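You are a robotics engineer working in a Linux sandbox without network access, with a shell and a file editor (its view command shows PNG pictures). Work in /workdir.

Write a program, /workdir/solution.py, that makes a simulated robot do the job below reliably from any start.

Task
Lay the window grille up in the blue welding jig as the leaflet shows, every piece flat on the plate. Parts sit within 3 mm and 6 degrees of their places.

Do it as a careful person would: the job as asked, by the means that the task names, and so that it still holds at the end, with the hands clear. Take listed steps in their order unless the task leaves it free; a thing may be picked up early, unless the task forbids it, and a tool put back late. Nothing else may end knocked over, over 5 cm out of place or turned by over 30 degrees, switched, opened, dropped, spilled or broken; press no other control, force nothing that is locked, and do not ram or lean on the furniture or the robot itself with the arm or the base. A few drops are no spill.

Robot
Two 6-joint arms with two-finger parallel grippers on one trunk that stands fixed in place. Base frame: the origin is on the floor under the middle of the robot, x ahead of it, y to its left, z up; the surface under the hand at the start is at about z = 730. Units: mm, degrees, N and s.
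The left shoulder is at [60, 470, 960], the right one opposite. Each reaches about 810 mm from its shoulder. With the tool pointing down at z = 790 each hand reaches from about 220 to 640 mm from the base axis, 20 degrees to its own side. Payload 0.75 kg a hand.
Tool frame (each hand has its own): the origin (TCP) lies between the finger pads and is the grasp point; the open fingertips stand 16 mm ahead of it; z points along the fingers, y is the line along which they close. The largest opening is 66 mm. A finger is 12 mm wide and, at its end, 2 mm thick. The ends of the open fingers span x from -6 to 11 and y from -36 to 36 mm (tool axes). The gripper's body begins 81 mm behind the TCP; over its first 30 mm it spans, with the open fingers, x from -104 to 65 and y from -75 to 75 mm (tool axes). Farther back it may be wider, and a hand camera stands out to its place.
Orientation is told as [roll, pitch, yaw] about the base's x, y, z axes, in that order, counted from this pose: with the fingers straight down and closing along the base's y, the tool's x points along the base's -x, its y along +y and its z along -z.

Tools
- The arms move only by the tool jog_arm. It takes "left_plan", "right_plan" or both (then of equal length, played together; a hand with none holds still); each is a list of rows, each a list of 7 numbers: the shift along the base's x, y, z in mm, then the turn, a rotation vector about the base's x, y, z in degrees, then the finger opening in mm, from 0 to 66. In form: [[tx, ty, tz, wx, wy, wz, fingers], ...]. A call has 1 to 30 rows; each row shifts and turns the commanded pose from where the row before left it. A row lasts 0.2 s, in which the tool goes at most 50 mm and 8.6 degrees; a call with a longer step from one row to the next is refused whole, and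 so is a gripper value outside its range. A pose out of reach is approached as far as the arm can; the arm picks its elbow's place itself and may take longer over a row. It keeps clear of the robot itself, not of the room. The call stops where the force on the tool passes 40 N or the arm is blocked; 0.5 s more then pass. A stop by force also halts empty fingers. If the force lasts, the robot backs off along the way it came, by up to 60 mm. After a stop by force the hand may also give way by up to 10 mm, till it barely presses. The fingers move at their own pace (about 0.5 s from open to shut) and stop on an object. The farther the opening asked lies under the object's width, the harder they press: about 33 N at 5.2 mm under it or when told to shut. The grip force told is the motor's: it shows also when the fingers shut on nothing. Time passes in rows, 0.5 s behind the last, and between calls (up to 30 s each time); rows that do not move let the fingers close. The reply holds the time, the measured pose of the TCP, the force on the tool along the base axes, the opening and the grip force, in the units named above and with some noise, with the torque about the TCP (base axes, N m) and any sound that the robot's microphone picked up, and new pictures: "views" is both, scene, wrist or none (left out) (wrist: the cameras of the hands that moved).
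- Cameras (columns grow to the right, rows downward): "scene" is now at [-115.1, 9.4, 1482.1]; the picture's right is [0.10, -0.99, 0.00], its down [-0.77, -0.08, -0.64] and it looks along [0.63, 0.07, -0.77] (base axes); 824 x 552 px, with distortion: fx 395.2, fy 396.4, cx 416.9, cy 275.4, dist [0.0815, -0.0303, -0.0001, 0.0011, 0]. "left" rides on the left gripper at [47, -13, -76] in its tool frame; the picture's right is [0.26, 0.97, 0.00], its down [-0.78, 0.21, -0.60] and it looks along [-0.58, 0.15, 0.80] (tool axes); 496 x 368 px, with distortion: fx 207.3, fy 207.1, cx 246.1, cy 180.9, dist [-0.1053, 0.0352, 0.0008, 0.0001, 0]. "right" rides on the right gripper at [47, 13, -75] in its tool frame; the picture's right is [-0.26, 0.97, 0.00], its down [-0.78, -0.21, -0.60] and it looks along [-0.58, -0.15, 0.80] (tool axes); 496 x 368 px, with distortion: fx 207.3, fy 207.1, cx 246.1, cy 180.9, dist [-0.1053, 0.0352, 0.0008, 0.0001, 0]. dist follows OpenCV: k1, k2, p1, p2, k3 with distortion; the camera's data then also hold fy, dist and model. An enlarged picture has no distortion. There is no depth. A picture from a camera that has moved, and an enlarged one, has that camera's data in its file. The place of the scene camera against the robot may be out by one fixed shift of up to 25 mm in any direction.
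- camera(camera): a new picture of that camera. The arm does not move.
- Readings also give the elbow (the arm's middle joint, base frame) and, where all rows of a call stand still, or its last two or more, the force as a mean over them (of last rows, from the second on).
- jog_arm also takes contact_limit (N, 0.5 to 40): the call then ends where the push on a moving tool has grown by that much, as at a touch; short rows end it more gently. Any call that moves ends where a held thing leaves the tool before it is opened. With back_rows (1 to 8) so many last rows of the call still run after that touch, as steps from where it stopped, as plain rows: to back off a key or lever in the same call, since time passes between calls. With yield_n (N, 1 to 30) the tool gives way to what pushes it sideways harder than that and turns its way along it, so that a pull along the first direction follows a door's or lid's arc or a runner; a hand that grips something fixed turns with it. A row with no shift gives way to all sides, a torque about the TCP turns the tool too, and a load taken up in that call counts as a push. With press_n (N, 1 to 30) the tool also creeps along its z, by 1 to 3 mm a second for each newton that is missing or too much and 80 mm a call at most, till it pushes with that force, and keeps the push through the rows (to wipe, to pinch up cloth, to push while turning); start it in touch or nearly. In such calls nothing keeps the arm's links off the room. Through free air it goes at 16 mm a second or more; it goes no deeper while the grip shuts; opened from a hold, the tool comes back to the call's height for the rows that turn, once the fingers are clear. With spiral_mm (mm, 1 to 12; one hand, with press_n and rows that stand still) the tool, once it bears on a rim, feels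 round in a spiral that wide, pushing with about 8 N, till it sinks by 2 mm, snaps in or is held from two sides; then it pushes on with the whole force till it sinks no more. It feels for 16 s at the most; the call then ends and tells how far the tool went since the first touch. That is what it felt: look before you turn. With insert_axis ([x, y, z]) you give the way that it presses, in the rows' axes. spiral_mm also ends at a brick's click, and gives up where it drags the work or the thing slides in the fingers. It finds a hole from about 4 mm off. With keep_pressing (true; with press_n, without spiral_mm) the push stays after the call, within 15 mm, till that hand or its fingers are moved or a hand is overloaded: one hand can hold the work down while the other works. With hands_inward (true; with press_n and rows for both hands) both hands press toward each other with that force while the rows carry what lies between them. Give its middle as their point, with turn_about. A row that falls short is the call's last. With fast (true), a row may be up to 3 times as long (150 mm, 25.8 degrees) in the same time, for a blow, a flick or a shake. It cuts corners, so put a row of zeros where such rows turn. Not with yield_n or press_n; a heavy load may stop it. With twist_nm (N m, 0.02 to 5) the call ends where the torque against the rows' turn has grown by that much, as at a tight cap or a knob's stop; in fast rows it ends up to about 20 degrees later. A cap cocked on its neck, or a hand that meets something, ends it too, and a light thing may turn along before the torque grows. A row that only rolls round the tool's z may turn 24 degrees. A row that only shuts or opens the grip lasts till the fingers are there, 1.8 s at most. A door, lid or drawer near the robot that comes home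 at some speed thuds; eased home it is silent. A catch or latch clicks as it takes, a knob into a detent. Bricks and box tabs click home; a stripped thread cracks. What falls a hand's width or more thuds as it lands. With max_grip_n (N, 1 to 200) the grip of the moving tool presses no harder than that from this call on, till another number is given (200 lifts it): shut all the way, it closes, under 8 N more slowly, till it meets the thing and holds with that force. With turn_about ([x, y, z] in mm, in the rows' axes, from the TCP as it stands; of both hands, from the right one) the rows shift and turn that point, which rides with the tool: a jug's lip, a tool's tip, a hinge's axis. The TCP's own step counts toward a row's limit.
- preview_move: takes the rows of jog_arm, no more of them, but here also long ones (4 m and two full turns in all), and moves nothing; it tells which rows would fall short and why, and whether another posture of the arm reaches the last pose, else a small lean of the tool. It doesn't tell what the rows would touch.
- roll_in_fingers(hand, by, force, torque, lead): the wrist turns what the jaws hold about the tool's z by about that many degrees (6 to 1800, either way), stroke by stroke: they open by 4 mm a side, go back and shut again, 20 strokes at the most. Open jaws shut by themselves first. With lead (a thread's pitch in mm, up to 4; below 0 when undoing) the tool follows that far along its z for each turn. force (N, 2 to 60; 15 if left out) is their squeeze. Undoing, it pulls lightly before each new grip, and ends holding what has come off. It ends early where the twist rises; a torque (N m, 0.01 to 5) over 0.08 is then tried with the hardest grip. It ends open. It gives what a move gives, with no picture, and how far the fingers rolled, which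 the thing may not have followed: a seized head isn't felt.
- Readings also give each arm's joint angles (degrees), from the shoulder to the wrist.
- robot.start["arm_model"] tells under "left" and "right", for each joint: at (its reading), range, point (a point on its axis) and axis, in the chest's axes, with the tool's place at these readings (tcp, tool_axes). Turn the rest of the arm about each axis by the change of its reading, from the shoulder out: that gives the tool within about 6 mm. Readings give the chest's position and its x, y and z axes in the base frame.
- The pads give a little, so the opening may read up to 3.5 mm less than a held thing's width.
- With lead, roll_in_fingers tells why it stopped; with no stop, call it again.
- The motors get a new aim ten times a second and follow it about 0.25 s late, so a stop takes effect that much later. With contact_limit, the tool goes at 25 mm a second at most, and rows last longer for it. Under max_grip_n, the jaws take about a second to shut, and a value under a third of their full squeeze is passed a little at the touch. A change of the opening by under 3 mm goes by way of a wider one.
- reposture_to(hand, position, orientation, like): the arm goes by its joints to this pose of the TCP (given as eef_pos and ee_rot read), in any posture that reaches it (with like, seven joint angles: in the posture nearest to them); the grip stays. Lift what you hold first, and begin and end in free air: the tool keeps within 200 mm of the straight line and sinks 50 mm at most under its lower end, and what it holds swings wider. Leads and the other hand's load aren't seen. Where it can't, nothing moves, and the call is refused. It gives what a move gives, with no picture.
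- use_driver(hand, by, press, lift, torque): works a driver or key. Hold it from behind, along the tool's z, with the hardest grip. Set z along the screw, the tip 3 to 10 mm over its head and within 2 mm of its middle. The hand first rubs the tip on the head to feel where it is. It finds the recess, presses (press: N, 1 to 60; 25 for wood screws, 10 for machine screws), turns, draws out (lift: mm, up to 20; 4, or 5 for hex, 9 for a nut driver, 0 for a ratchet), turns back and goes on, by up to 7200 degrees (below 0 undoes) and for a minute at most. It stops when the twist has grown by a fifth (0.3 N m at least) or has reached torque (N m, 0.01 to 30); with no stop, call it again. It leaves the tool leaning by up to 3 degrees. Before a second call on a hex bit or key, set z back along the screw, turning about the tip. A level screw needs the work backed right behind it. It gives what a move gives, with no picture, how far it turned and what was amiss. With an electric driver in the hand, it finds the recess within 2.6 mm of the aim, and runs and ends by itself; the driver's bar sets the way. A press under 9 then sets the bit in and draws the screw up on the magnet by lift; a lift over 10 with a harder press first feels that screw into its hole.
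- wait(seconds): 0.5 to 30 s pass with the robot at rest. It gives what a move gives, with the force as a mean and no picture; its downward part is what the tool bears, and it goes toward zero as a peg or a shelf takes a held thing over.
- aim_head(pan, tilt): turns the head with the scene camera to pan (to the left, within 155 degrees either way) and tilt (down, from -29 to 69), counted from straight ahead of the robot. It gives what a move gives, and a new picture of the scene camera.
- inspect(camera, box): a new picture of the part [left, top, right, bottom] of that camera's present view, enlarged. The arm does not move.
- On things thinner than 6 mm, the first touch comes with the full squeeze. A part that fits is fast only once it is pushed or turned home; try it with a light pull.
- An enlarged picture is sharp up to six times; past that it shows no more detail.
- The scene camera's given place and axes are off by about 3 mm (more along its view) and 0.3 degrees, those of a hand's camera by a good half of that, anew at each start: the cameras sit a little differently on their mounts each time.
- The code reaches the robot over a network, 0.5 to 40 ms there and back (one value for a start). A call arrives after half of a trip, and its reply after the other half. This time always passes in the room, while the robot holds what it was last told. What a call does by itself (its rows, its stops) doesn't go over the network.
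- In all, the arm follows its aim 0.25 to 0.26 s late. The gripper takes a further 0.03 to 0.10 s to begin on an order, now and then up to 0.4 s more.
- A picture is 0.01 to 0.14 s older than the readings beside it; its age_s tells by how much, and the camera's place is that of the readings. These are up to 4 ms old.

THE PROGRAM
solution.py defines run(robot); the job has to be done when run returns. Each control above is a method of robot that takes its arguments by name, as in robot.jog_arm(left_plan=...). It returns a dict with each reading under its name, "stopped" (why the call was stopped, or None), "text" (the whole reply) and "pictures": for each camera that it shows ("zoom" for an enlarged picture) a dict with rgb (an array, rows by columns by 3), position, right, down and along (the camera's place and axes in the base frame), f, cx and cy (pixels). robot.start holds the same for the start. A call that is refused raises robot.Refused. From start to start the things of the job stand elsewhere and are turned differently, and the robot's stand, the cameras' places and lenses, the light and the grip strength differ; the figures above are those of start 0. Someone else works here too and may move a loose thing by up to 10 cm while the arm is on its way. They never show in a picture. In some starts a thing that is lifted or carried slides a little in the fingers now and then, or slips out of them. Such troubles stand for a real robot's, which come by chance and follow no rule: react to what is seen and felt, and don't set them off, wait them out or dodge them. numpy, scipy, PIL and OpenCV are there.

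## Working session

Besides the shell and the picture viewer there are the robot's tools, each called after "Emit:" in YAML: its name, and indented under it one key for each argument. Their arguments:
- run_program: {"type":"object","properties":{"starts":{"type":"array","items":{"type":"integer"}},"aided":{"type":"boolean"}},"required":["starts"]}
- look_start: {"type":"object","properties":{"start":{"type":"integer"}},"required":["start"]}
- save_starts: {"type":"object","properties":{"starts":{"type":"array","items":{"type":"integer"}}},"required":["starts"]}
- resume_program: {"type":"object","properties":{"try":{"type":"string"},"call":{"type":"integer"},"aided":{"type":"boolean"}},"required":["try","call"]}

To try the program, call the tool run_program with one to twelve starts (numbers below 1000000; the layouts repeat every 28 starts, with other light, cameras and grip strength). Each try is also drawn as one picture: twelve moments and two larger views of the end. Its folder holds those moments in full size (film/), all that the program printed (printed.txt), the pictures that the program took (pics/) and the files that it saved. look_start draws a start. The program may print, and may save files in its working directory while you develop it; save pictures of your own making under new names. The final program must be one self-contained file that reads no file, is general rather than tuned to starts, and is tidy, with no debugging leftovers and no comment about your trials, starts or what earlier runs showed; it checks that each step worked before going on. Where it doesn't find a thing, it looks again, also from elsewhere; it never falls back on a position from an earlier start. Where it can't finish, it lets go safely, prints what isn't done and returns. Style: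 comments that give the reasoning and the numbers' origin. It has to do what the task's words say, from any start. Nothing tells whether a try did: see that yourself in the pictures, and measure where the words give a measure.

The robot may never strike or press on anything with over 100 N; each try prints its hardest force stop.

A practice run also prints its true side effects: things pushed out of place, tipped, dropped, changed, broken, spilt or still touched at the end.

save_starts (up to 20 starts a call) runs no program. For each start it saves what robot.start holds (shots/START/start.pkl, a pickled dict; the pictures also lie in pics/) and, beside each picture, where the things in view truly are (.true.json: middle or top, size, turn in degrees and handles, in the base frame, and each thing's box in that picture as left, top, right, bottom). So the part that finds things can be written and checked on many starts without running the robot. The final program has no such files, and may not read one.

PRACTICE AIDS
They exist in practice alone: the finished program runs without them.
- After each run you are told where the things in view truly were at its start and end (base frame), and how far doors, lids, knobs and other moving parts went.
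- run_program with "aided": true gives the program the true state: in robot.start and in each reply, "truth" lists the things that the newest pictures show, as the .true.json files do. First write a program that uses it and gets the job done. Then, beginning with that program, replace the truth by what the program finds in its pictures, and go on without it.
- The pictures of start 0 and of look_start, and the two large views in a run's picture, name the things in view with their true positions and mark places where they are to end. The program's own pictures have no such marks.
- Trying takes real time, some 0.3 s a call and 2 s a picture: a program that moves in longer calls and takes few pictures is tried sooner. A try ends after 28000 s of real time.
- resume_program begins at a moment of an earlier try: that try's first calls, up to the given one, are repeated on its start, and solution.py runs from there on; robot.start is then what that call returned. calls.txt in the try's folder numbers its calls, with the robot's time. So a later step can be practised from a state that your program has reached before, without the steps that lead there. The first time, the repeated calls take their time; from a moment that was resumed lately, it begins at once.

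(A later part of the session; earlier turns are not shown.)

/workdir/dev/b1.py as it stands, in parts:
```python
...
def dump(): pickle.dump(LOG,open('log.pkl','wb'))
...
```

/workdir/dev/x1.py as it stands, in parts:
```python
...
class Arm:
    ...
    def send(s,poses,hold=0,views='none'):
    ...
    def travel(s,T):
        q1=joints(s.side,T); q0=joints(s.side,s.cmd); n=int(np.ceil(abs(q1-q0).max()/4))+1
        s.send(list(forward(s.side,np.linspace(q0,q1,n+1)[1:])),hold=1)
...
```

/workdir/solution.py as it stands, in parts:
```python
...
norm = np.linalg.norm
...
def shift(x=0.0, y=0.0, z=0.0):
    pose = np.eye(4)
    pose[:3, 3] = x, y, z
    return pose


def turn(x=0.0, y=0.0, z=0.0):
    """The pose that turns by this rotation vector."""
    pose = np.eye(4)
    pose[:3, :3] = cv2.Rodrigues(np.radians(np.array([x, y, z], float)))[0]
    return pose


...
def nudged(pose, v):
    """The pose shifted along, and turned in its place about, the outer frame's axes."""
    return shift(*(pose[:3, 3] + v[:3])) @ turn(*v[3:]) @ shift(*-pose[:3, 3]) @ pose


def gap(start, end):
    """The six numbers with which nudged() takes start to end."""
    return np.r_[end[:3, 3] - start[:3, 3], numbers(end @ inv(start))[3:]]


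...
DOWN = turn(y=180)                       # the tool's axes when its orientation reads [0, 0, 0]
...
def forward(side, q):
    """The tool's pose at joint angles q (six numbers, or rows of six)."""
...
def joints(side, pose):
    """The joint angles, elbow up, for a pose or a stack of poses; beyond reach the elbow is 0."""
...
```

```bash
cd /workdir; python3 - <<'E'
import pickle,numpy as np
np.set_printoptions(suppress=True,precision=2,linewidth=220,floatmode='fixed',sign=' ')
L=pickle.load(open('runs/011_start8/log.pkl','rb'))
prev=None;n=0
for i,l in enumerate(L):
    if l[0]!='left': continue
    if prev is not None and (n<22 or 92<n<112):
        print(n,'dcmd',l[1]-prev[1],'dq',l[2]-prev[2],'lag',l[1]-l[2],'want',l[5][:3] if len(l)>5 else '')
    prev=l;n+=1
E
```

```text
1 dcmd [-59.02  59.61 -38.24  -0.00 -21.36 -39.01] dq [-58.51  58.35 -35.83  -0.12 -22.34 -38.16] lag [-0.05  0.37 -0.60  0.10 -1.06 -0.48] want 
2 dcmd [ 0.09  0.36 -0.60  0.08 -1.06 -0.48] dq [-0.02  0.35 -0.49  0.05 -1.07 -0.14] lag [ 0.06  0.37 -0.71  0.13 -1.05 -0.82] want [-0.00  0.36 -0.60]
3 dcmd [ 0.06 -0.23 -0.10  0.07  0.06 -0.34] dq [ 0.04  0.03 -0.02  0.29 -0.10 -0.78] lag [ 0.08  0.11 -0.80 -0.10 -0.89 -0.38] want [-0.00  0.00 -0.10]
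4 dcmd [-0.18 -1.37  0.13 -0.75  0.06  0.95] dq [-0.04 -0.06 -0.43 -0.87  0.30  0.71] lag [-0.06 -1.20 -0.25  0.02 -1.12 -0.14] want [-0.07 -0.06 -0.00]
5 dcmd [-0.03  1.46  0.95  1.14 -0.06 -0.78] dq [-0.00  0.10  0.30  1.02 -0.03 -0.10] lag [-0.09  0.16  0.41  0.14 -1.16 -0.82] want [-0.03  0.12  0.18]
6 dcmd [-0.03  0.01 -0.86 -0.90 -0.05  0.08] dq [-0.01  0.04 -0.01 -0.63  0.01 -0.06] lag [-0.11  0.14 -0.44 -0.12 -1.22 -0.68] want [-0.03  0.01 -0.09]
7 dcmd [-0.02 -1.53 -0.14  0.76 -0.04  0.04] dq [ 0.00  0.02 -0.30  0.30 -0.03 -0.11] lag [-0.13 -1.41 -0.27  0.34 -1.24 -0.53] want [-0.02 -0.02 -0.09]
8 dcmd [-0.04 -0.24  1.00 -0.08 -0.03  0.08] dq [-0.01 -0.41  0.53  0.29 -0.20 -0.03] lag [-0.17 -1.24  0.20 -0.03 -1.07 -0.42] want [-0.04 -0.05  0.23]
9 dcmd [-0.02  1.81 -0.90 -0.85  0.06  0.05] dq [-0.01  0.13  0.19 -0.63 -0.27 -0.16] lag [-0.17  0.44 -0.89 -0.25 -0.73 -0.22] want [-0.02  0.28 -0.14]
10 dcmd [-0.10  0.17 -0.88  0.80  0.06  0.08] dq [ 0.02  0.54 -1.28  0.30  0.43  0.00] lag [-0.30  0.07 -0.49  0.25 -1.10 -0.14] want [-0.10  0.17 -0.12]
11 dcmd [-0.13 -1.85  1.83 -0.08 -0.72  0.06] dq [-0.12 -0.30  0.75  0.05 -0.32 -0.03] lag [-0.31 -1.48  0.58  0.13 -1.50 -0.05] want [-0.13 -0.32  1.06]
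12 dcmd [-0.03 -0.03  0.32 -0.05  0.06  0.03] dq [-0.04 -0.24  0.71 -0.00 -0.47  0.06] lag [-0.31 -1.27  0.19  0.09 -0.96 -0.08] want [-0.03 -0.03  0.32]
13 dcmd [-0.32  1.78 -1.45 -0.03  1.18 -0.38] dq [-0.28  0.09 -0.29 -0.01  0.87 -0.07] lag [-0.35  0.42 -0.97  0.06 -0.65 -0.39] want [-0.31  0.25 -0.69]
14 dcmd [-0.03  0.21 -0.49 -0.03 -0.06  0.08] dq [-0.05  0.32 -0.78  0.00  0.46  0.05] lag [-0.33  0.30 -0.68  0.04 -1.18 -0.36] want [-0.03  0.21 -0.49]
15 dcmd [ 0.60 -1.69  1.14 -0.02 -1.00 -0.26] dq [ 0.14 -0.14  0.13 -0.04 -0.80 -0.05] lag [ 0.13 -1.26  0.34  0.05 -1.38 -0.58] want [ 0.01 -0.16  0.38]
16 dcmd [-0.70 -0.03  0.25 -0.02  0.65  0.10] dq [-0.05 -0.17  0.46 -0.10  0.11 -0.01] lag [-0.53 -1.12  0.13  0.13 -0.84 -0.47] want [-0.11 -0.03  0.25]
17 dcmd [-0.06  1.63 -0.88  0.08 -0.06  0.07] dq [-0.16  0.30 -0.04 -0.10 -0.09  0.08] lag [-0.42  0.21 -0.71  0.31 -0.82 -0.47] want [-0.02  0.10 -0.12]
18 dcmd [ 0.77 -1.78  0.10  0.08  0.06 -0.78] dq [-0.01 -0.07 -0.49  0.44  0.44 -0.78] lag [ 0.36 -1.50 -0.12 -0.06 -1.19 -0.47] want [ 0.18 -0.25 -0.00]
19 dcmd [ 0.11 -0.09  1.08 -0.75 -0.67  1.03] dq [ 0.24 -0.30  0.60 -0.62 -0.94  0.29] lag [ 0.23 -1.28  0.36 -0.19 -0.91  0.27] want [ 0.11 -0.09  0.32]
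20 dcmd [-0.72  1.75 -1.05  0.88  1.13  0.23] dq [ 0.02  0.06  0.01  0.23  0.83  0.93] lag [-0.52  0.41 -0.71  0.47 -0.62 -0.43] want [-0.13  0.22 -0.29]
21 dcmd [-0.13 -0.20  1.06 -0.08 -0.86 -1.25] dq [-0.19  0.12  0.50  0.39 -0.89 -0.75] lag [-0.46  0.08 -0.15 -0.00 -0.59 -0.93] want [-0.13  0.00  0.16]
93 dcmd [ 0.80 -1.68  0.87 -1.02 -0.81  0.77] dq [ 0.41 -0.19  0.21 -0.96 -0.72  0.45] lag [ 0.04 -1.34  0.08  0.04 -0.98 -0.09] want [ 0.21 -0.15  0.11]
94 dcmd [-0.80  1.57 -0.87  0.97  0.76 -0.08] dq [-0.37  0.11 -0.17  1.09  0.47 -0.06] lag [-0.38  0.12 -0.62 -0.08 -0.69 -0.11] want [-0.20  0.04 -0.10]
95 dcmd [ 0.84 -1.69  1.02 -1.14 -0.66 -0.07] dq [ 0.43 -0.03  0.01 -1.21 -0.12  0.16] lag [ 0.03 -1.54  0.40 -0.01 -1.23 -0.34] want [ 0.25 -0.16  0.26]
96 dcmd [-0.78 -0.20  0.15  1.09  0.06 -0.71] dq [-0.32 -0.25  0.12  0.94 -0.16 -0.65] lag [-0.43 -1.49  0.43  0.13 -1.01 -0.40] want [-0.18 -0.08  0.15]
97 dcmd [ 0.73  1.63  0.17 -0.87  0.06  0.96] dq [ 0.21  0.27  0.23 -0.86  0.14  0.61] lag [ 0.09 -0.13  0.37  0.12 -1.08 -0.06] want [ 0.14  0.10  0.17]
98 dcmd [-0.66 -1.64 -0.94  1.01 -0.06 -0.08] dq [-0.13 -0.22 -0.58  0.74 -0.11  0.11] lag [-0.44 -1.56  0.00  0.39 -1.04 -0.25] want [-0.07 -0.11 -0.18]
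99 dcmd [ 0.65  1.58  1.26 -0.75  0.06 -0.79] dq [-0.05  0.12  0.63 -0.21  0.25 -0.47] lag [ 0.26 -0.10  0.63 -0.15 -1.23 -0.56] want [ 0.06  0.05  0.49]
100 dcmd [ 0.09 -1.59 -0.91  0.08 -0.66  0.08] dq [ 0.01 -0.29 -0.04 -0.06 -1.10 -0.07] lag [ 0.34 -1.40 -0.24 -0.02 -0.79 -0.42] want [ 0.09 -0.06 -0.15]
101 dcmd [ 0.10  1.76 -0.13  0.04  1.29  0.65] dq [ 0.03  0.00  0.01 -0.04  1.38  0.05] lag [ 0.41  0.36 -0.38  0.07 -0.88  0.19] want [ 0.10  0.23 -0.11]
102 dcmd [ 0.09  0.27 -0.12  0.02 -0.94  0.22] dq [ 0.16  0.29  0.09  0.03 -1.23  0.15] lag [ 0.34  0.33 -0.59  0.06 -0.59  0.26] want [ 0.09  0.23 -0.12]
103 dcmd [-0.84 -0.23 -0.89  0.02  0.99 -0.08] dq [-0.26 -0.06 -0.52 -0.06  0.99  0.16] lag [-0.24  0.16 -0.96  0.14 -0.60  0.02] want [-0.24  0.00 -0.12]
104 dcmd [ 0.64  0.21  1.16  0.00 -0.85 -0.76] dq [ 0.15  0.06  0.64  0.18 -0.85 -0.52] lag [ 0.25  0.31 -0.44 -0.04 -0.60 -0.22] want [ 0.04  0.07  0.40]
105 dcmd [-0.76 -0.23 -1.01 -0.08  0.85  0.78] dq [-0.27  0.03 -0.02 -0.07  0.40  0.26] lag [-0.24  0.05 -1.42 -0.05 -0.15  0.31] want [-0.17  0.00 -0.25]
106 dcmd [ 0.72 -1.33 -0.20 -0.07 -0.06 -0.08] dq [ 0.44 -0.02 -1.33 -0.43  0.75  0.49] lag [ 0.03 -1.26 -0.29  0.31 -0.97 -0.26] want [ 0.12 -0.04 -0.20]
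107 dcmd [-0.91 -0.20  1.90  0.92 -1.16 -0.98] dq [-0.67 -0.22  1.79  1.06 -1.59 -0.85] lag [-0.21 -1.24 -0.18  0.17 -0.55 -0.39] want [-0.31 -0.02  1.13]
108 dcmd [ 0.95  1.74 -1.44 -1.16  1.28  0.89] dq [ 0.28  0.48 -1.25 -0.94  1.81  0.22] lag [ 0.46  0.02 -0.37 -0.05 -1.08  0.28] want [ 0.35  0.21 -0.67]
109 dcmd [ 0.07 -1.80  1.34  0.80 -1.38 -0.08] dq [ 0.17 -0.24  0.65  0.59 -1.48  0.06] lag [ 0.36 -1.54  0.32  0.15 -0.97  0.15] want [ 0.07 -0.27  0.57]
110 dcmd [-0.69 -0.03 -0.84 -0.82  0.95 -0.04] dq [-0.08 -0.24 -0.02 -0.72  0.85  0.08] lag [-0.25 -1.32 -0.50  0.06 -0.87  0.02] want [-0.10 -0.03 -0.08]
111 dcmd [-0.02  2.52  1.23  0.93 -2.11 -0.08] dq [-0.09  0.73  1.37  0.85 -2.42 -0.00] lag [-0.18  0.47 -0.64  0.14 -0.56 -0.05] want [-0.02  0.99  0.53]
```

```bash
cd /workdir; sed -n '1,/^def run/p' dev/x1.py | head -n -1 > dev/xarm.py; cat > dev/x2.py <<'E'
def run(robot):
    a=Arm(robot,'left'); OUT={}
    G=shift(400,120,840)@turn(z=-45)@DOWN
    def seq(name,f,n=20):
        a.travel(nudged(G,np.array([0,0,30,0,0,0]))); a.travel(G); D=[(joints('left',a.cmd),a.q,a.pose,a.r['left_joint angles'])]
        for i in range(n):
            a.send(f(i)); D.append((joints('left',a.cmd),a.q,a.pose,a.r['left_joint angles']))
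        OUT[name]=D
    N=lambda v:[nudged(a.cmd,np.array(v,float))]
    def raw(row):
        def f(i):
            r=robot.jog_arm(left_plan=[[*(np.array(row)*(-1)**i),66]],views='none'); a.cmd=nudged(a.cmd,np.array(row)*(-1)**i); return [a.cmd]
        return f
    seq('zero',lambda i:[a.cmd])
    seq('t.01',lambda i:N([0,0,.01*(-1)**i,0,0,0]))
    seq('t.2',lambda i:N([0,0,.2*(-1)**i,0,0,0]))
    seq('r.01',lambda i:N([0,0,0,0,0,.01*(-1)**i]))
    seq('r.1',lambda i:N([0,0,0,0,0,.1*(-1)**i]))
    seq('down',lambda i:N([0,0,-1,0,0,0]))
    seq('jt',lambda i:[forward('left',joints('left',a.cmd)+[.2,.2,.2,.2,.2,.2])])
    seq('q0',lambda i:[forward('left',joints('left',a.cmd)+[.2,0,0,0,0,0])])
    seq('q5',lambda i:[forward('left',joints('left',a.cmd)+[0,0,0,0,0,.3])])
    pickle.dump(OUT,open('log.pkl','wb'))
E
cat src/10* src/30* dev/xarm.py dev/x2.py > solution.py
```

```text
(no output)
```

Emit:
run_program:
  starts: [8]

```text
start 8: the program ran to its end; ended at 159 s after 198 calls; force stops 0; side effects: none; picture: runs/012_start8/film.png
truly, at the start (base frame, mm): welding jig middle [563.0, 24.0, 754.0], turned -2.0 degrees; long mitred tube middle [658.0, 364.0, 752.0], turned -92.0 degrees; long mitred tube middle [720.0, 340.0, 752.0], turned -96.0 degrees; short mitred tube middle [560.0, 390.0, 752.0], turned -90.0 degrees; short mitred tube middle [476.0, 300.0, 752.0], turned 63.0 degrees; square-cut tube middle [610.0, 367.0, 752.0], turned 86.0 degrees; square-cut tube middle [331.0, 240.0, 740.0], turned 94.0 degrees; round hoop middle [524.0, -429.0, 749.0], turned 129.0 degrees; round hoop middle [633.0, -463.0, 740.0], turned -37.0 degrees; round hoop middle [694.0, -371.0, 752.0], turned -167.0 degrees; round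 hoop middle [512.0, -185.0, 752.0], turned -24.0 degrees; brass square middle [627.0, -176.0, 752.0], turned 5.0 degrees; brass square middle [351.0, -208.0, 748.0], turned 83.0 degrees; brass oval middle [349.0, 80.0, 749.0], turned -70.0 degrees; brass oval middle [554.0, -283.0, 752.0], turned 49.0 degrees; white job board middle [563.0, 10.0, 736.0], turned -90.0 degrees
truly, at the end (base frame, mm): welding jig middle [563.0, 24.0, 754.0], turned -2.0 degrees; long mitred tube middle [658.0, 364.0, 752.0], turned -92.0 degrees; long mitred tube middle [720.0, 340.0, 752.0], turned -96.0 degrees; short mitred tube middle [560.0, 390.0, 752.0], turned -90.0 degrees; short mitred tube middle [476.0, 300.0, 752.0], turned 63.0 degrees; square-cut tube middle [610.0, 367.0, 752.0], turned 86.0 degrees; square-cut tube middle [331.0, 240.0, 740.0], turned 94.0 degrees; round hoop middle [524.0, -429.0, 749.0], turned 129.0 degrees; round hoop middle [633.0, -463.0, 740.0], turned -37.0 degrees; round hoop middle [694.0, -371.0, 752.0], turned -167.0 degrees; round hoop middle [512.0, -185.0, 752.0], turned -24.0 degrees; brass square middle [627.0, -176.0, 752.0], turned 5.0 degrees; brass square middle [351.0, -208.0, 748.0], turned 83.0 degrees; brass oval middle [349.0, 80.0, 749.0], turned -70.0 degrees; brass oval middle [554.0, -283.0, 752.0], turned 49.0 degrees; white job board middle [563.0, 10.0, 736.0], turned -90.0 degrees
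```

```bash
cd /workdir; python3 - <<'E'
import pickle,numpy as np,glob
np.set_printoptions(suppress=True,precision=2,linewidth=220,floatmode='fixed',sign=' ')
O=pickle.load(open(sorted(glob.glob('runs/*/log.pkl'))[-1],'rb'))
for k,D in O.items():
    lag=np.array([d[0]-d[1] for d in D]); dq=np.diff([d[1] for d in D],axis=0); P=np.diff([d[2][:3,3] for d in D],axis=0)
    print(k,'sd dq',dq[3:].std(0),'sd dP',P[3:].std(0))
    if k in('t.2','r.01','r.1','jt','q5','down'):
        for j in (0,1,2,3,4,5): print('   lag',j,lag[1:,j])
E
```

```text
zero sd dq [ 0.01  0.02  0.06  0.00  0.07  0.01] sd dP [ 0.08  0.11  0.11]
t.01 sd dq [ 0.01  0.03  0.06  0.00  0.07  0.01] sd dP [ 0.14  0.06  0.15]
t.2 sd dq [ 0.01  0.04  0.04  0.00  0.08  0.02] sd dP [ 0.24  0.17  0.29]
   lag 0 [-0.05 -0.05 -0.07 -0.07 -0.06 -0.06 -0.06 -0.05 -0.06 -0.06 -0.06 -0.06 -0.06 -0.06 -0.06 -0.06 -0.06 -0.06 -0.06 -0.09]
   lag 1 [ 0.73  0.68  0.56  0.57  0.45  0.49  0.47  0.48  0.47  0.42  0.31  0.33  0.28  0.28  0.25  0.26  0.23  0.23  0.25  0.22]
   lag 2 [-0.54 -0.42 -0.35 -0.34 -0.39 -0.45 -0.46 -0.45 -0.49 -0.38 -0.38 -0.35 -0.34 -0.31 -0.30 -0.27 -0.25 -0.22 -0.30 -0.19]
   lag 3 [ 0.23  0.23  0.23  0.23  0.24  0.24  0.24  0.23  0.23  0.24  0.24  0.24  0.24  0.24  0.24  0.24  0.24  0.24  0.24  0.24]
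   lag 4 [-0.69 -0.85 -0.90 -0.93 -0.86 -0.74 -0.70 -0.73 -0.67 -0.84 -1.03 -1.08 -1.03 -1.07 -1.05 -1.09 -1.07 -1.11 -0.95 -0.92]
   lag 5 [ 0.05  0.04  0.03  0.03  0.04  0.04  0.04 -0.06 -0.06 -0.07 -0.06 -0.07 -0.06 -0.07 -0.06 -0.07 -0.06 -0.07 -0.07 -0.09]
r.01 sd dq [ 0.01  0.02  0.04  0.00  0.04  0.01] sd dP [ 0.08  0.08  0.05]
   lag 0 [-0.09 -0.09 -0.10 -0.10 -0.10 -0.10 -0.10 -0.11 -0.10 -0.10 -0.11 -0.10 -0.10 -0.11 -0.10 -0.11 -0.11 -0.11 -0.11 -0.11]
   lag 1 [ 0.62  0.57  0.38  0.37  0.37  0.36  0.36  0.32  0.32  0.31  0.29  0.29  0.28  0.23  0.23  0.24  0.23  0.23  0.28  0.28]
   lag 2 [-0.21 -0.15 -0.25 -0.25 -0.25 -0.26 -0.26 -0.19 -0.22 -0.23 -0.21 -0.24 -0.24 -0.16 -0.19 -0.21 -0.22 -0.22 -0.34 -0.34]
   lag 3 [ 0.23  0.23  0.23  0.23  0.23  0.23  0.23  0.23  0.23  0.23  0.23  0.23  0.23  0.23  0.23  0.23  0.23  0.23  0.23  0.23]
   lag 4 [-0.81 -0.91 -0.83 -0.82 -0.82 -0.80 -0.80 -0.82 -0.80 -0.78 -0.78 -0.75 -0.74 -0.86 -0.84 -0.83 -0.82 -0.82 -0.74 -0.74]
   lag 5 [-0.10 -0.09 -0.11 -0.10 -0.11 -0.10 -0.11 -0.11 -0.11 -0.10 -0.12 -0.10 -0.11 -0.11 -0.11 -0.11 -0.12 -0.11 -0.13 -0.12]
r.1 sd dq [ 0.01  0.03  0.07  0.00  0.10  0.01] sd dP [ 0.07  0.05  0.07]
   lag 0 [-0.11 -0.11 -0.11 -0.11 -0.11 -0.12 -0.11 -0.11 -0.11 -0.11 -0.11 -0.11 -0.11 -0.11 -0.11 -0.11 -0.12 -0.11 -0.12 -0.11]
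   lag 1 [ 0.46  0.40  0.33  0.32  0.32  0.32  0.32  0.32  0.32  0.32  0.31  0.30  0.24  0.30  0.24  0.30  0.30  0.30  0.25  0.26]
   lag 2 [-0.13 -0.14 -0.03 -0.04 -0.04 -0.07 -0.10 -0.13 -0.16 -0.16 -0.17 -0.17 -0.06 -0.18 -0.09 -0.26 -0.29 -0.32 -0.24 -0.26]
   lag 3 [ 0.23  0.23  0.23  0.23  0.23  0.23  0.23  0.23  0.23  0.23  0.23  0.23  0.23  0.23  0.23  0.23  0.23  0.23  0.23  0.23]
   lag 4 [-0.92 -0.86 -1.00 -0.98 -0.97 -0.95 -0.92 -0.88 -0.86 -0.86 -0.84 -0.83 -0.98 -0.82 -0.94 -0.63 -0.61 -0.58 -0.71 -0.70]
   lag 5 [-0.21 -0.11 -0.21 -0.11 -0.21 -0.12 -0.21 -0.11 -0.21 -0.11 -0.21 -0.11 -0.22 -0.12 -0.21 -0.11 -0.22 -0.11 -0.22 -0.12]
down sd dq [ 0.01  0.08  0.07  0.00  0.10  0.01] sd dP [ 0.33  0.30  0.60]
   lag 0 [-0.11 -0.11 -0.10 -0.09 -0.11 -0.12 -0.13 -0.12 -0.10 -0.11 -0.10 -0.10 -0.11 -0.09 -0.11 -0.11 -0.10 -0.10 -0.11 -0.11]
   lag 1 [ 0.53  0.55  0.65  0.48  0.49  0.44  0.34  0.30  0.40  0.43  0.32  0.42  0.46  0.47  0.52  0.46  0.53  0.44  0.45  0.56]
   lag 2 [-0.05 -0.05 -0.17 -0.07 -0.01 -0.04  0.08  0.08  0.05  0.00  0.06  0.05  0.10 -0.13 -0.17 -0.18 -0.17 -0.10 -0.10 -0.11]
   lag 3 [ 0.23  0.23  0.23  0.23  0.23  0.23  0.23  0.24  0.23  0.23  0.23  0.23  0.23  0.23  0.23  0.24  0.23  0.24  0.24  0.24]
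   lag 4 [-0.88 -0.99 -0.87 -1.01 -0.97 -1.00 -1.12 -1.17 -0.94 -0.93 -0.88 -0.96 -0.96 -0.83 -0.85 -0.88 -0.75 -0.94 -0.85 -0.95]
   lag 5 [-0.11 -0.11 -0.10 -0.09 -0.12 -0.13 -0.14 -0.12 -0.10 -0.12 -0.10 -0.10 -0.12 -0.10 -0.11 -0.12 -0.11 -0.11 -0.12 -0.12]
jt sd dq [ 0.11  0.14  0.19  0.18  0.21  0.12] sd dP [ 0.60  0.78  0.56]
   lag 0 [ 0.09  0.27  0.17  0.15  0.07  0.22  0.04 -0.01  0.04  0.20  0.05  0.04  0.11  0.25  0.25  0.12  0.28  0.12  0.20  0.15]
   lag 1 [ 0.35  0.47  0.34  0.27  0.11  0.34  0.36  0.46  0.48  0.28  0.30  0.20  0.40  0.46  0.27  0.26  0.43  0.62  0.52  0.35]
   lag 2 [ 0.23 -0.15 -0.04  0.24  0.38  0.29  0.25  0.01 -0.01  0.29  0.33  0.53  0.34  0.19  0.32  0.23  0.16 -0.15 -0.05  0.27]
   lag 3 [ 0.10  0.08  0.28  0.14  0.31  0.14  0.19  0.25  0.31  0.11  0.36  0.50  0.32  0.36  0.14  0.37  0.16  0.38  0.09  0.32]
   lag 4 [-1.09 -0.82 -1.00 -1.12 -1.29 -1.01 -0.99 -0.94 -0.75 -1.13 -0.98 -1.07 -0.96 -0.86 -1.28 -1.18 -0.95 -0.72 -0.98 -1.12]
   lag 5 [-0.06  0.11  0.11  0.23 -0.05 -0.14 -0.26 -0.16 -0.05 -0.14 -0.31 -0.30 -0.18 -0.07  0.07  0.03  0.06 -0.00 -0.14 -0.11]
q0 sd dq [ 0.13  0.03  0.05  0.15  0.20  0.08] sd dP [ 0.77  0.62  0.19]
q5 sd dq [ 0.02  0.04  0.07  0.09  0.23  0.20] sd dP [ 0.60  0.54  0.25]
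   lag 0 [ 0.05  0.04  0.04  0.04  0.04  0.00  0.04  0.04 -0.00  0.01  0.01 -0.03 -0.03  0.00 -0.00 -0.01  0.00  0.01  0.01 -0.00]
   lag 1 [ 0.04  0.06  0.07  0.00  0.02  0.04  0.04  0.06 -0.02 -0.06  0.01 -0.02 -0.01  0.00 -0.04 -0.06 -0.05 -0.06 -0.05 -0.02]
   lag 2 [ 0.65  0.51  0.46  0.54  0.49  0.44  0.34  0.25  0.34  0.40  0.32  0.28  0.19  0.22  0.26  0.12  0.12  0.12  0.10  0.03]
   lag 3 [ 0.12  0.12  0.11  0.11  0.10  0.21 -0.02  0.20  0.08 -0.03  0.05  0.06  0.06  0.03  0.04  0.01 -0.01 -0.02 -0.01  0.02]
   lag 4 [-1.49 -1.37 -1.33 -1.44 -1.41 -1.38 -1.29 -1.11 -1.23 -1.24 -1.63 -1.17 -1.08 -1.53 -1.32 -1.36 -1.57 -1.56 -1.35 -1.02]
   lag 5 [ 0.10  0.29  0.30  0.29  0.30  0.31  0.35 -0.05  0.07  0.43 -0.01 -0.15  0.14  0.19  0.28  0.09  0.11  0.21  0.21  0.29]
```

```bash
cd /workdir; cat > dev/x3.py <<'E'
def run(robot):
    a=Arm(robot,'left'); OUT={}
    G=shift(400,120,840)@turn(z=-45)@DOWN
    def seq(name,v,k,n=14):
        v=np.array(v,float)
        d=v/norm(v)*(14 if norm(v[:3]) else 4)
        a.travel(nudged(G,-d)); a.travel(G); D=[]
        for i in range(n):
            T=[]; c=a.cmd
            for j in range(k): c=nudged(c,v); T.append(c)
            a.send(T); D.append((joints('left',a.cmd),a.q,gap(a.cmd,a.pose)))
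        OUT[name]=D
    t=np.array([.707,.707,0,0,0,0]); r=np.array([0,0,0,0,1.,0])@np.eye(6); r=np.array([0,0,0,.707,.707,0])
    for s,k in((.03,30),(.06,16),(.1,10),(.2,5),(.33,3),(1,1),(3,1)): seq(f't{s}',t*s,k)
    for s,k in((.01,30),(.02,15),(.05,6),(.1,3),(.15,2),(.3,1),(1,1)): seq(f'r{s}',r*s,k)
    np.set_printoptions(suppress=True,precision=2,linewidth=220,floatmode='fixed',sign=' ')
    for k,D in OUT.items():
        lag=np.array([d[0]-d[1] for d in D]); e=np.array([d[2] for d in D])
        print(k,'lag',lag[3:].mean(0),'jit',np.diff(lag[3:],axis=0).std(0)/1.41,'cart',np.diff(e[3:],axis=0).std(0)/1.41)
    pickle.dump(OUT,open('log.pkl','wb'))
E
cat src/10* src/30* dev/xarm.py dev/x3.py > solution.py
```

```text
(no output)
```

Emit:
run_program:
  starts: [8]

```text
start 8: the program ran to its end; ended at 491 s after 224 calls; force stops 0; side effects: none; picture: runs/013_start8/film.png
truly, at the start (base frame, mm): welding jig middle [563.0, 24.0, 754.0], turned -2.0 degrees; long mitred tube middle [658.0, 364.0, 752.0], turned -92.0 degrees; long mitred tube middle [720.0, 340.0, 752.0], turned -96.0 degrees; short mitred tube middle [560.0, 390.0, 752.0], turned -90.0 degrees; short mitred tube middle [476.0, 300.0, 752.0], turned 63.0 degrees; square-cut tube middle [610.0, 367.0, 752.0], turned 86.0 degrees; square-cut tube middle [331.0, 240.0, 740.0], turned 94.0 degrees; round hoop middle [524.0, -429.0, 749.0], turned 129.0 degrees; round hoop middle [633.0, -463.0, 740.0], turned -37.0 degrees; round hoop middle [694.0, -371.0, 752.0], turned -167.0 degrees; round hoop middle [512.0, -185.0, 752.0], turned -24.0 degrees; brass square middle [627.0, -176.0, 752.0], turned 5.0 degrees; brass square middle [351.0, -208.0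, 748.0], turned 83.0 degrees; brass oval middle [349.0, 80.0, 749.0], turned -70.0 degrees; brass oval middle [554.0, -283.0, 752.0], turned 49.0 degrees; white job board middle [563.0, 10.0, 736.0], turned -90.0 degrees
truly, at the end (base frame, mm): welding jig middle [563.0, 24.0, 754.0], turned -2.0 degrees; long mitred tube middle [658.0, 364.0, 752.0], turned -92.0 degrees; long mitred tube middle [720.0, 340.0, 752.0], turned -96.0 degrees; short mitred tube middle [560.0, 390.0, 752.0], turned -90.0 degrees; short mitred tube middle [476.0, 300.0, 752.0], turned 63.0 degrees; square-cut tube middle [610.0, 367.0, 752.0], turned 86.0 degrees; square-cut tube middle [331.0, 240.0, 740.0], turned 94.0 degrees; round hoop middle [524.0, -429.0, 749.0], turned 129.0 degrees; round hoop middle [633.0, -463.0, 740.0], turned -37.0 degrees; round hoop middle [694.0, -371.0, 752.0], turned -167.0 degrees; round hoop middle [512.0, -185.0, 752.0], turned -24.0 degrees; brass square middle [627.0, -176.0, 752.0], turned 5.0 degrees; brass square middle [351.0, -208.0, 748.0], turned 83.0 degrees; brass oval middle [349.0, 80.0, 749.0], turned -70.0 degrees; brass oval middle [554.0, -283.0, 752.0], turned 49.0 degrees; white job board middle [563.0, 10.0, 736.0], turned -90.0 degrees
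t0.03 lag [ 1.06  0.10  0.04  0.13 -1.35  1.00] jit [ 0.00  0.02  0.03  0.00  0.04  0.00] cart [ 0.04  0.06  0.07  0.02  0.02  0.00]
t0.06 lag [ 2.41 -0.10 -0.11  0.16 -1.01  2.34] jit [ 0.01  0.02  0.03  0.00  0.03  0.01] cart [ 0.05  0.04  0.06  0.02  0.02  0.00]
t0.1 lag [ 2.85 -0.19  0.05  0.14 -1.07  2.65] jit [ 0.06  0.03  0.05  0.02  0.07  0.06] cart [ 0.40  0.29  0.15  0.04  0.02  0.03]
t0.2 lag [ 2.91 -0.16 -0.03  0.12 -1.14  2.76] jit [ 0.04  0.02  0.05  0.02  0.04  0.05] cart [ 0.19  0.33  0.11  0.03  0.03  0.00]
t0.33 lag [ 3.26 -0.19  0.02  0.10 -1.10  3.10] jit [ 0.05  0.03  0.04  0.02  0.06  0.04] cart [ 0.38  0.25  0.04  0.04  0.03  0.02]
t1 lag [ 3.30 -0.21  0.07  0.10 -1.19  3.14] jit [ 0.07  0.03  0.05  0.02  0.06  0.06] cart [ 0.41  0.37  0.08  0.02  0.04  0.04]
t3 lag [ 3.44 -0.22 -0.21  0.13 -0.89  3.27] jit [ 0.04  0.03  0.09  0.00  0.06  0.04] cart [ 0.43  0.32  0.38  0.04  0.04  0.03]
r0.01 lag [ 3.06 -0.72  1.17  0.31 -2.74  2.75] jit [ 0.02  0.07  0.15  0.06  0.22  0.03] cart [ 0.26  0.37  0.39  0.11  0.11  0.00]
r0.02 lag [ 3.05 -0.57  0.99  0.25 -2.42  2.74] jit [ 0.01  0.07  0.12  0.11  0.23  0.03] cart [ 0.49  0.44  0.20  0.16  0.16  0.03]
r0.05 lag [ 3.05 -0.41  0.63  0.31 -2.25  3.04] jit [ 0.02  0.13  0.19  0.06  0.27  0.03] cart [ 0.29  0.30  0.49  0.17  0.15  0.00]
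r0.1 lag [ 3.06 -0.55  0.89  0.33 -2.50  3.01] jit [ 0.01  0.14  0.26  0.05  0.33  0.02] cart [ 0.32  0.33  0.30  0.17  0.16  0.02]
r0.15 lag [ 3.06 -0.56  0.90  0.35 -2.61  2.93] jit [ 0.01  0.12  0.21  0.08  0.27  0.04] cart [ 0.31  0.38  0.32  0.16  0.13  0.00]
r0.3 lag [ 3.04 -0.54  0.84  0.35 -2.53  2.93] jit [ 0.01  0.11  0.20  0.10  0.28  0.03] cart [ 0.22  0.40  0.35  0.15  0.14  0.05]
r1 lag [ 3.06 -0.63  0.97  0.60 -2.50  2.74] jit [ 0.01  0.12  0.18  0.06  0.21  0.08] cart [ 0.24  0.25  0.25  0.10  0.14  0.07]
```

```bash
cd /workdir; cat runs/013*/printed.txt
```

```text
t0.03 lag [ 1.06  0.10  0.04  0.13 -1.35  1.00] jit [ 0.00  0.02  0.03  0.00  0.04  0.00] cart [ 0.04  0.06  0.07  0.02  0.02  0.00]
t0.06 lag [ 2.41 -0.10 -0.11  0.16 -1.01  2.34] jit [ 0.01  0.02  0.03  0.00  0.03  0.01] cart [ 0.05  0.04  0.06  0.02  0.02  0.00]
t0.1 lag [ 2.85 -0.19  0.05  0.14 -1.07  2.65] jit [ 0.06  0.03  0.05  0.02  0.07  0.06] cart [ 0.40  0.29  0.15  0.04  0.02  0.03]
t0.2 lag [ 2.91 -0.16 -0.03  0.12 -1.14  2.76] jit [ 0.04  0.02  0.05  0.02  0.04  0.05] cart [ 0.19  0.33  0.11  0.03  0.03  0.00]
t0.33 lag [ 3.26 -0.19  0.02  0.10 -1.10  3.10] jit [ 0.05  0.03  0.04  0.02  0.06  0.04] cart [ 0.38  0.25  0.04  0.04  0.03  0.02]
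t1 lag [ 3.30 -0.21  0.07  0.10 -1.19  3.14] jit [ 0.07  0.03  0.05  0.02  0.06  0.06] cart [ 0.41  0.37  0.08  0.02  0.04  0.04]
t3 lag [ 3.44 -0.22 -0.21  0.13 -0.89  3.27] jit [ 0.04  0.03  0.09  0.00  0.06  0.04] cart [ 0.43  0.32  0.38  0.04  0.04  0.03]
r0.01 lag [ 3.06 -0.72  1.17  0.31 -2.74  2.75] jit [ 0.02  0.07  0.15  0.06  0.22  0.03] cart [ 0.26  0.37  0.39  0.11  0.11  0.00]
r0.02 lag [ 3.05 -0.57  0.99  0.25 -2.42  2.74] jit [ 0.01  0.07  0.12  0.11  0.23  0.03] cart [ 0.49  0.44  0.20  0.16  0.16  0.03]
r0.05 lag [ 3.05 -0.41  0.63  0.31 -2.25  3.04] jit [ 0.02  0.13  0.19  0.06  0.27  0.03] cart [ 0.29  0.30  0.49  0.17  0.15  0.00]
r0.1 lag [ 3.06 -0.55  0.89  0.33 -2.50  3.01] jit [ 0.01  0.14  0.26  0.05  0.33  0.02] cart [ 0.32  0.33  0.30  0.17  0.16  0.02]
r0.15 lag [ 3.06 -0.56  0.90  0.35 -2.61  2.93] jit [ 0.01  0.12  0.21  0.08  0.27  0.04] cart [ 0.31  0.38  0.32  0.16  0.13  0.00]
r0.3 lag [ 3.04 -0.54  0.84  0.35 -2.53  2.93] jit [ 0.01  0.11  0.20  0.10  0.28  0.03] cart [ 0.22  0.40  0.35  0.15  0.14  0.05]
r1 lag [ 3.06 -0.63  0.97  0.60 -2.50  2.74] jit [ 0.01  0.12  0.18  0.06  0.21  0.08] cart [ 0.24  0.25  0.25  0.10  0.14  0.07]
```

```bash
cd /workdir; python3 - <<'E'
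import pickle,numpy as np,glob
np.set_printoptions(suppress=True,precision=2,linewidth=220,floatmode='fixed',sign=' ')
O=pickle.load(open(glob.glob('runs/013*/log.pkl')[-1],'rb'))
for k in('t0.03','t0.06','t0.1','t0.2','t1','t3'):
    e=np.array([d[2] for d in O[k]]); print(k,'tang',(e[:,0]+e[:,1])*.707);print('      rad ',(e[:,0]-e[:,1])*.707)
for k in('r0.01','r0.1','r0.3','r1'):
    e=np.array([d[2] for d in O[k]]); print(k,'rot',(e[:,3]+e[:,4])*.707);print('    rot2',(e[:,3]-e[:,4])*.707)
E
head -20 runs/013*/calls.txt | cut -c1-250
```

```text
t0.03 tang [ -3.59  -4.13  -4.75  -5.37  -6.12  -6.88  -7.64  -8.47  -9.30 -10.13 -10.96 -11.79 -12.69 -13.59]
      rad  [-3.39 -3.61 -3.75 -3.89 -4.03 -4.31 -4.31 -4.38 -4.45 -4.52 -4.45 -4.52 -4.52 -4.52]
t0.06 tang [-13.90 -15.00 -15.82 -16.64 -17.52 -18.20 -19.02 -19.91 -20.80 -21.69 -22.58 -23.54 -24.42 -25.38]
      rad  [-4.17 -4.31 -4.45 -4.60 -4.67 -4.67 -4.67 -4.74 -4.81 -4.88 -4.81 -4.81 -4.88 -4.88]
t0.1 tang [-27.94 -27.45 -27.25 -26.76 -26.21 -25.37 -24.25 -24.75 -24.69 -24.21 -23.37 -24.16 -22.75 -22.76]
      rad  [-5.44 -5.23 -4.45 -4.24 -4.38 -4.24 -3.96 -4.17 -4.10 -4.45 -4.60 -4.81 -4.67 -4.67]
t0.2 tang [-23.06 -23.28 -23.50 -23.72 -23.31 -24.03 -24.39 -24.47 -25.40 -25.13 -25.14 -25.99 -26.08 -26.93]
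      rad  [-5.37 -5.73 -5.51 -5.44 -5.87 -5.59 -5.09 -5.02 -4.67 -4.81 -4.67 -4.67 -4.74 -4.74]
t1 tang [-29.00 -29.71 -28.73 -28.81 -27.98 -28.69 -27.71 -28.64 -27.59 -28.45 -28.04 -28.54 -27.77 -27.57]
      rad  [-5.51 -5.37 -5.66 -5.59 -5.30 -5.30 -5.16 -4.95 -4.60 -4.60 -4.88 -4.67 -4.45 -4.24]
t3 tang [-28.24 -27.77 -28.72 -28.96 -29.28 -29.52 -29.41 -28.87 -29.82 -29.43 -29.60 -30.62 -30.50 -30.11]
      rad  [-3.89 -3.53 -3.18 -2.83 -3.25 -4.88 -4.88 -4.74 -4.52 -4.67 -4.52 -5.09 -4.95 -4.67]
r0.01 rot [ 1.30  1.50  1.40  1.70  1.80  1.90  2.10  2.20  2.50  2.30  2.50  2.50  3.00  2.80]
    rot2 [-0.10 -0.10 -0.10 -0.10 -0.10  0.00  0.00  0.00  0.10  0.10  0.10 -0.10 -0.09  0.00]
r0.1 rot [ 2.30  2.00  2.30  2.00  2.30  2.00  2.00  2.40  2.10  2.30  2.00  2.40  2.00  2.40]
    rot2 [-0.00 -0.00  0.10  0.10  0.10  0.10 -0.10 -0.10 -0.10 -0.10 -0.10 -0.00 -0.00 -0.00]
r0.3 rot [ 2.00  2.40  2.00  2.40  2.10  2.40  2.10  2.40  2.20  2.20  2.20  2.10  2.50  2.20]
    rot2 [-0.10 -0.10 -0.10 -0.00 -0.00 -0.00 -0.00 -0.00 -0.00 -0.20  0.10 -0.10 -0.10 -0.10]
r1 rot [ 2.10  2.20  2.00  2.20  2.40  2.00  2.30  2.10  2.40  2.10  2.10  2.10  2.20  2.10]
    rot2 [-0.10 -0.00 -0.00 -0.10 -0.10  0.00  0.00  0.10  0.00  0.00  0.10  0.10  0.01 -0.09]
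1 4.0 s jog_arm
2 5.1 s jog_arm
3 11.6 s jog_arm
4 18.2 s jog_arm
5 24.7 s jog_arm
6 31.2 s jog_arm
7 37.8 s jog_arm
8 44.3 s jog_arm
9 50.8 s jog_arm
10 57.4 s jog_arm
11 63.9 s jog_arm
12 70.4 s jog_arm
13 77.0 s jog_arm
14 83.5 s jog_arm
15 90.1 s jog_arm
16 96.6 s jog_arm
17 97.7 s jog_arm
18 98.8 s jog_arm
19 102.6 s jog_arm
20 106.3 s jog_arm
```

```bash
cd /workdir; python3 - <<'E'
import pickle,numpy as np,glob
np.set_printoptions(suppress=True,precision=2,linewidth=220,floatmode='fixed',sign=' ')
O=pickle.load(open(glob.glob('runs/012*/log.pkl')[-1],'rb'))
for k in('q5','q0','jt'):
    D=O[k]; J=np.array([d[3] for d in D]); Q=np.array([d[1] for d in D]); C=np.array([d[0] for d in D])
    print(k)
    for j,jj in((0,0),(1,1),(2,3),(3,4),(4,5),(5,6)):
        if k!='jt' and j in(1,): continue
        print(' rep',j,np.diff(J[:,jj])); print(' ik ',j,np.diff(Q[:,j]))
E
```

```text
q5
 rep 0 [ 0.00  0.00  0.00  0.00  0.00  0.00  0.00 -0.10  0.00  0.00  0.00  0.00  0.00  0.00  0.00  0.00  0.00  0.00  0.00  0.00]
 ik  0 [-0.00  0.01 -0.00  0.01 -0.00  0.04 -0.04  0.00  0.04 -0.02  0.01  0.03  0.01 -0.04  0.00  0.01 -0.01 -0.00 -0.00  0.01]
 rep 2 [ 0.00  0.10  0.00  0.00  0.00  0.00  0.10  0.10  0.00  0.00  0.00  0.00  0.10  0.00  0.00  0.20 -0.10  0.00  0.00  0.00]
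 ik  2 [ 0.11  0.14  0.05 -0.08  0.05  0.05  0.09  0.10 -0.10 -0.06  0.08  0.04  0.09 -0.03 -0.04  0.14 -0.00  0.01  0.02  0.07]
 rep 3 [ 0.00  0.00  0.00  0.00  0.00  0.00 -0.20  0.20 -0.20  0.00  0.00  0.00  0.00  0.00  0.00  0.00  0.00  0.00  0.00  0.00]
 ik  3 [ 0.00  0.00  0.00  0.00  0.01 -0.11  0.23 -0.21  0.12  0.11 -0.08 -0.01  0.00  0.03 -0.01  0.03  0.02  0.01 -0.01 -0.02]
 rep 4 [ 0.00 -0.10  0.00  0.00  0.00  0.10 -0.10 -0.20  0.00  0.00  0.50 -0.50  0.00  0.40 -0.30  0.00  0.20  0.00 -0.10 -0.30]
 ik  4 [-0.03 -0.12 -0.03  0.11 -0.03 -0.03 -0.09 -0.17  0.12  0.01  0.39 -0.46 -0.09  0.45 -0.20  0.04  0.21 -0.01 -0.21 -0.34]
 rep 5 [-0.10 -0.10 -0.30 -0.30 -0.30 -0.30 -0.30 -0.70 -0.10  0.00 -0.70 -0.40  0.00 -0.40 -0.10 -0.50 -0.40 -0.10 -0.30 -0.20]
 ik  5 [ 0.20  0.11  0.30  0.30  0.30  0.28  0.26  0.70  0.19 -0.06  0.74  0.44  0.01  0.25  0.21  0.49  0.28  0.20  0.30  0.22]
q0
 rep 0 [ 0.00  0.00 -0.20 -0.10 -0.10 -0.40 -0.10 -0.20 -0.20 -0.30 -0.10  0.00 -0.50  0.00 -0.30 -0.10 -0.30 -0.30  0.00 -0.10]
 ik  0 [-0.00  0.01  0.25  0.07  0.17  0.34  0.12  0.18  0.24  0.27  0.04  0.06  0.50  0.00  0.29  0.14  0.22  0.32  0.02  0.14]
 rep 2 [ 0.00  0.00  0.00  0.00  0.00  0.00  0.00  0.00  0.00  0.00  0.00  0.10  0.00  0.00 -0.10  0.00  0.00  0.00  0.00  0.00]
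 ik  2 [ 0.11 -0.03 -0.03 -0.00 -0.02 -0.06  0.11 -0.05 -0.07  0.06  0.03 -0.03  0.01  0.03  0.03 -0.06 -0.03  0.04  0.01 -0.11]
 rep 3 [ 0.00  0.00 -0.10 -0.10  0.00  0.00  0.00  0.00  0.00  0.00  0.00 -0.20  0.40 -0.10  0.00 -0.20  0.00  0.10 -0.20  0.00]
 ik  3 [-0.00 -0.00  0.00  0.22 -0.11 -0.00  0.00 -0.00 -0.00  0.00 -0.00  0.22 -0.45  0.22 -0.00  0.11  0.00  0.00  0.11 -0.00]
 rep 4 [ 0.00  0.00  0.10  0.50 -0.20 -0.10  0.00 -0.10  0.30 -0.40  0.00  0.00  0.00  0.10  0.00  0.10  0.10 -0.20  0.00  0.00]
 ik  4 [ 0.01  0.08 -0.01  0.47 -0.10 -0.04 -0.20  0.04  0.33 -0.45 -0.02  0.00  0.08 -0.00  0.01  0.18  0.04 -0.24 -0.01  0.15]
 rep 5 [ 0.10  0.00  0.00  0.10  0.00  0.10  0.00  0.00  0.00  0.00  0.00  0.00  0.00  0.00  0.00  0.00  0.00  0.00  0.10  0.00]
 ik  5 [-0.10  0.01  0.05 -0.22  0.12 -0.15  0.02 -0.02  0.04 -0.03 -0.06  0.06 -0.01 -0.09 -0.01  0.09  0.02 -0.08 -0.03 -0.06]
jt
 rep 0 [ 0.00  0.00 -0.30 -0.20 -0.30 -0.10 -0.40 -0.20 -0.10 -0.10 -0.30 -0.20 -0.20  0.00 -0.20 -0.30 -0.10 -0.40 -0.10 -0.20]
 ik  0 [-0.03  0.02  0.30  0.22  0.28  0.05  0.38  0.25  0.15  0.04  0.36  0.21  0.13  0.06  0.20  0.33  0.04  0.36  0.12  0.25]
 rep 1 [ 0.10  0.10  0.40  0.20  0.40  0.00  0.10  0.10  0.30  0.30  0.20  0.30  0.00  0.10  0.40  0.20  0.00  0.10  0.30  0.30]
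 ik  1 [ 0.11  0.09  0.33  0.26  0.36 -0.02  0.18  0.10  0.17  0.40  0.18  0.30  0.00  0.13  0.40  0.21  0.03  0.01  0.30  0.37]
 rep 2 [ 0.20  0.60  0.00  0.00  0.00  0.30  0.30  0.40  0.10  0.10  0.10  0.00  0.30  0.40  0.20  0.20  0.30  0.50  0.00  0.00]
 ik  2 [ 0.21  0.58  0.09 -0.08  0.06  0.29  0.23  0.44  0.21 -0.10  0.16  0.00  0.39  0.35  0.07  0.29  0.27  0.51  0.10 -0.12]
 rep 3 [-0.30 -0.20 -0.10 -0.30  0.00 -0.30 -0.20 -0.20 -0.10 -0.40  0.00  0.00 -0.30 -0.30 -0.30 -0.10 -0.30  0.00 -0.50  0.00]
 ik  3 [ 0.33  0.22  0.00  0.34  0.03  0.37  0.15  0.14  0.14  0.40 -0.05  0.05  0.38  0.16  0.41 -0.03  0.41 -0.02  0.49 -0.03]
 rep 4 [ 0.20 -0.10  0.50  0.20  0.40  0.00  0.10  0.20  0.10  0.40  0.10  0.40  0.10  0.00  0.50  0.20 -0.10  0.00  0.60  0.30]
 ik  4 [ 0.29 -0.07  0.38  0.31  0.37 -0.08  0.18  0.15  0.01  0.58  0.05  0.29  0.09  0.10  0.62  0.10 -0.03 -0.03  0.46  0.34]
 rep 5 [-0.20  0.00 -0.20  0.00 -0.60 -0.30 -0.30 -0.10 -0.10 -0.30 -0.30 -0.20 -0.10 -0.10  0.00 -0.30 -0.20 -0.20 -0.40 -0.20]
 ik  5 [ 0.13  0.03  0.20  0.08  0.47  0.30  0.32  0.10  0.09  0.29  0.37  0.19  0.08  0.09  0.06  0.24  0.18  0.26  0.34  0.17]
```

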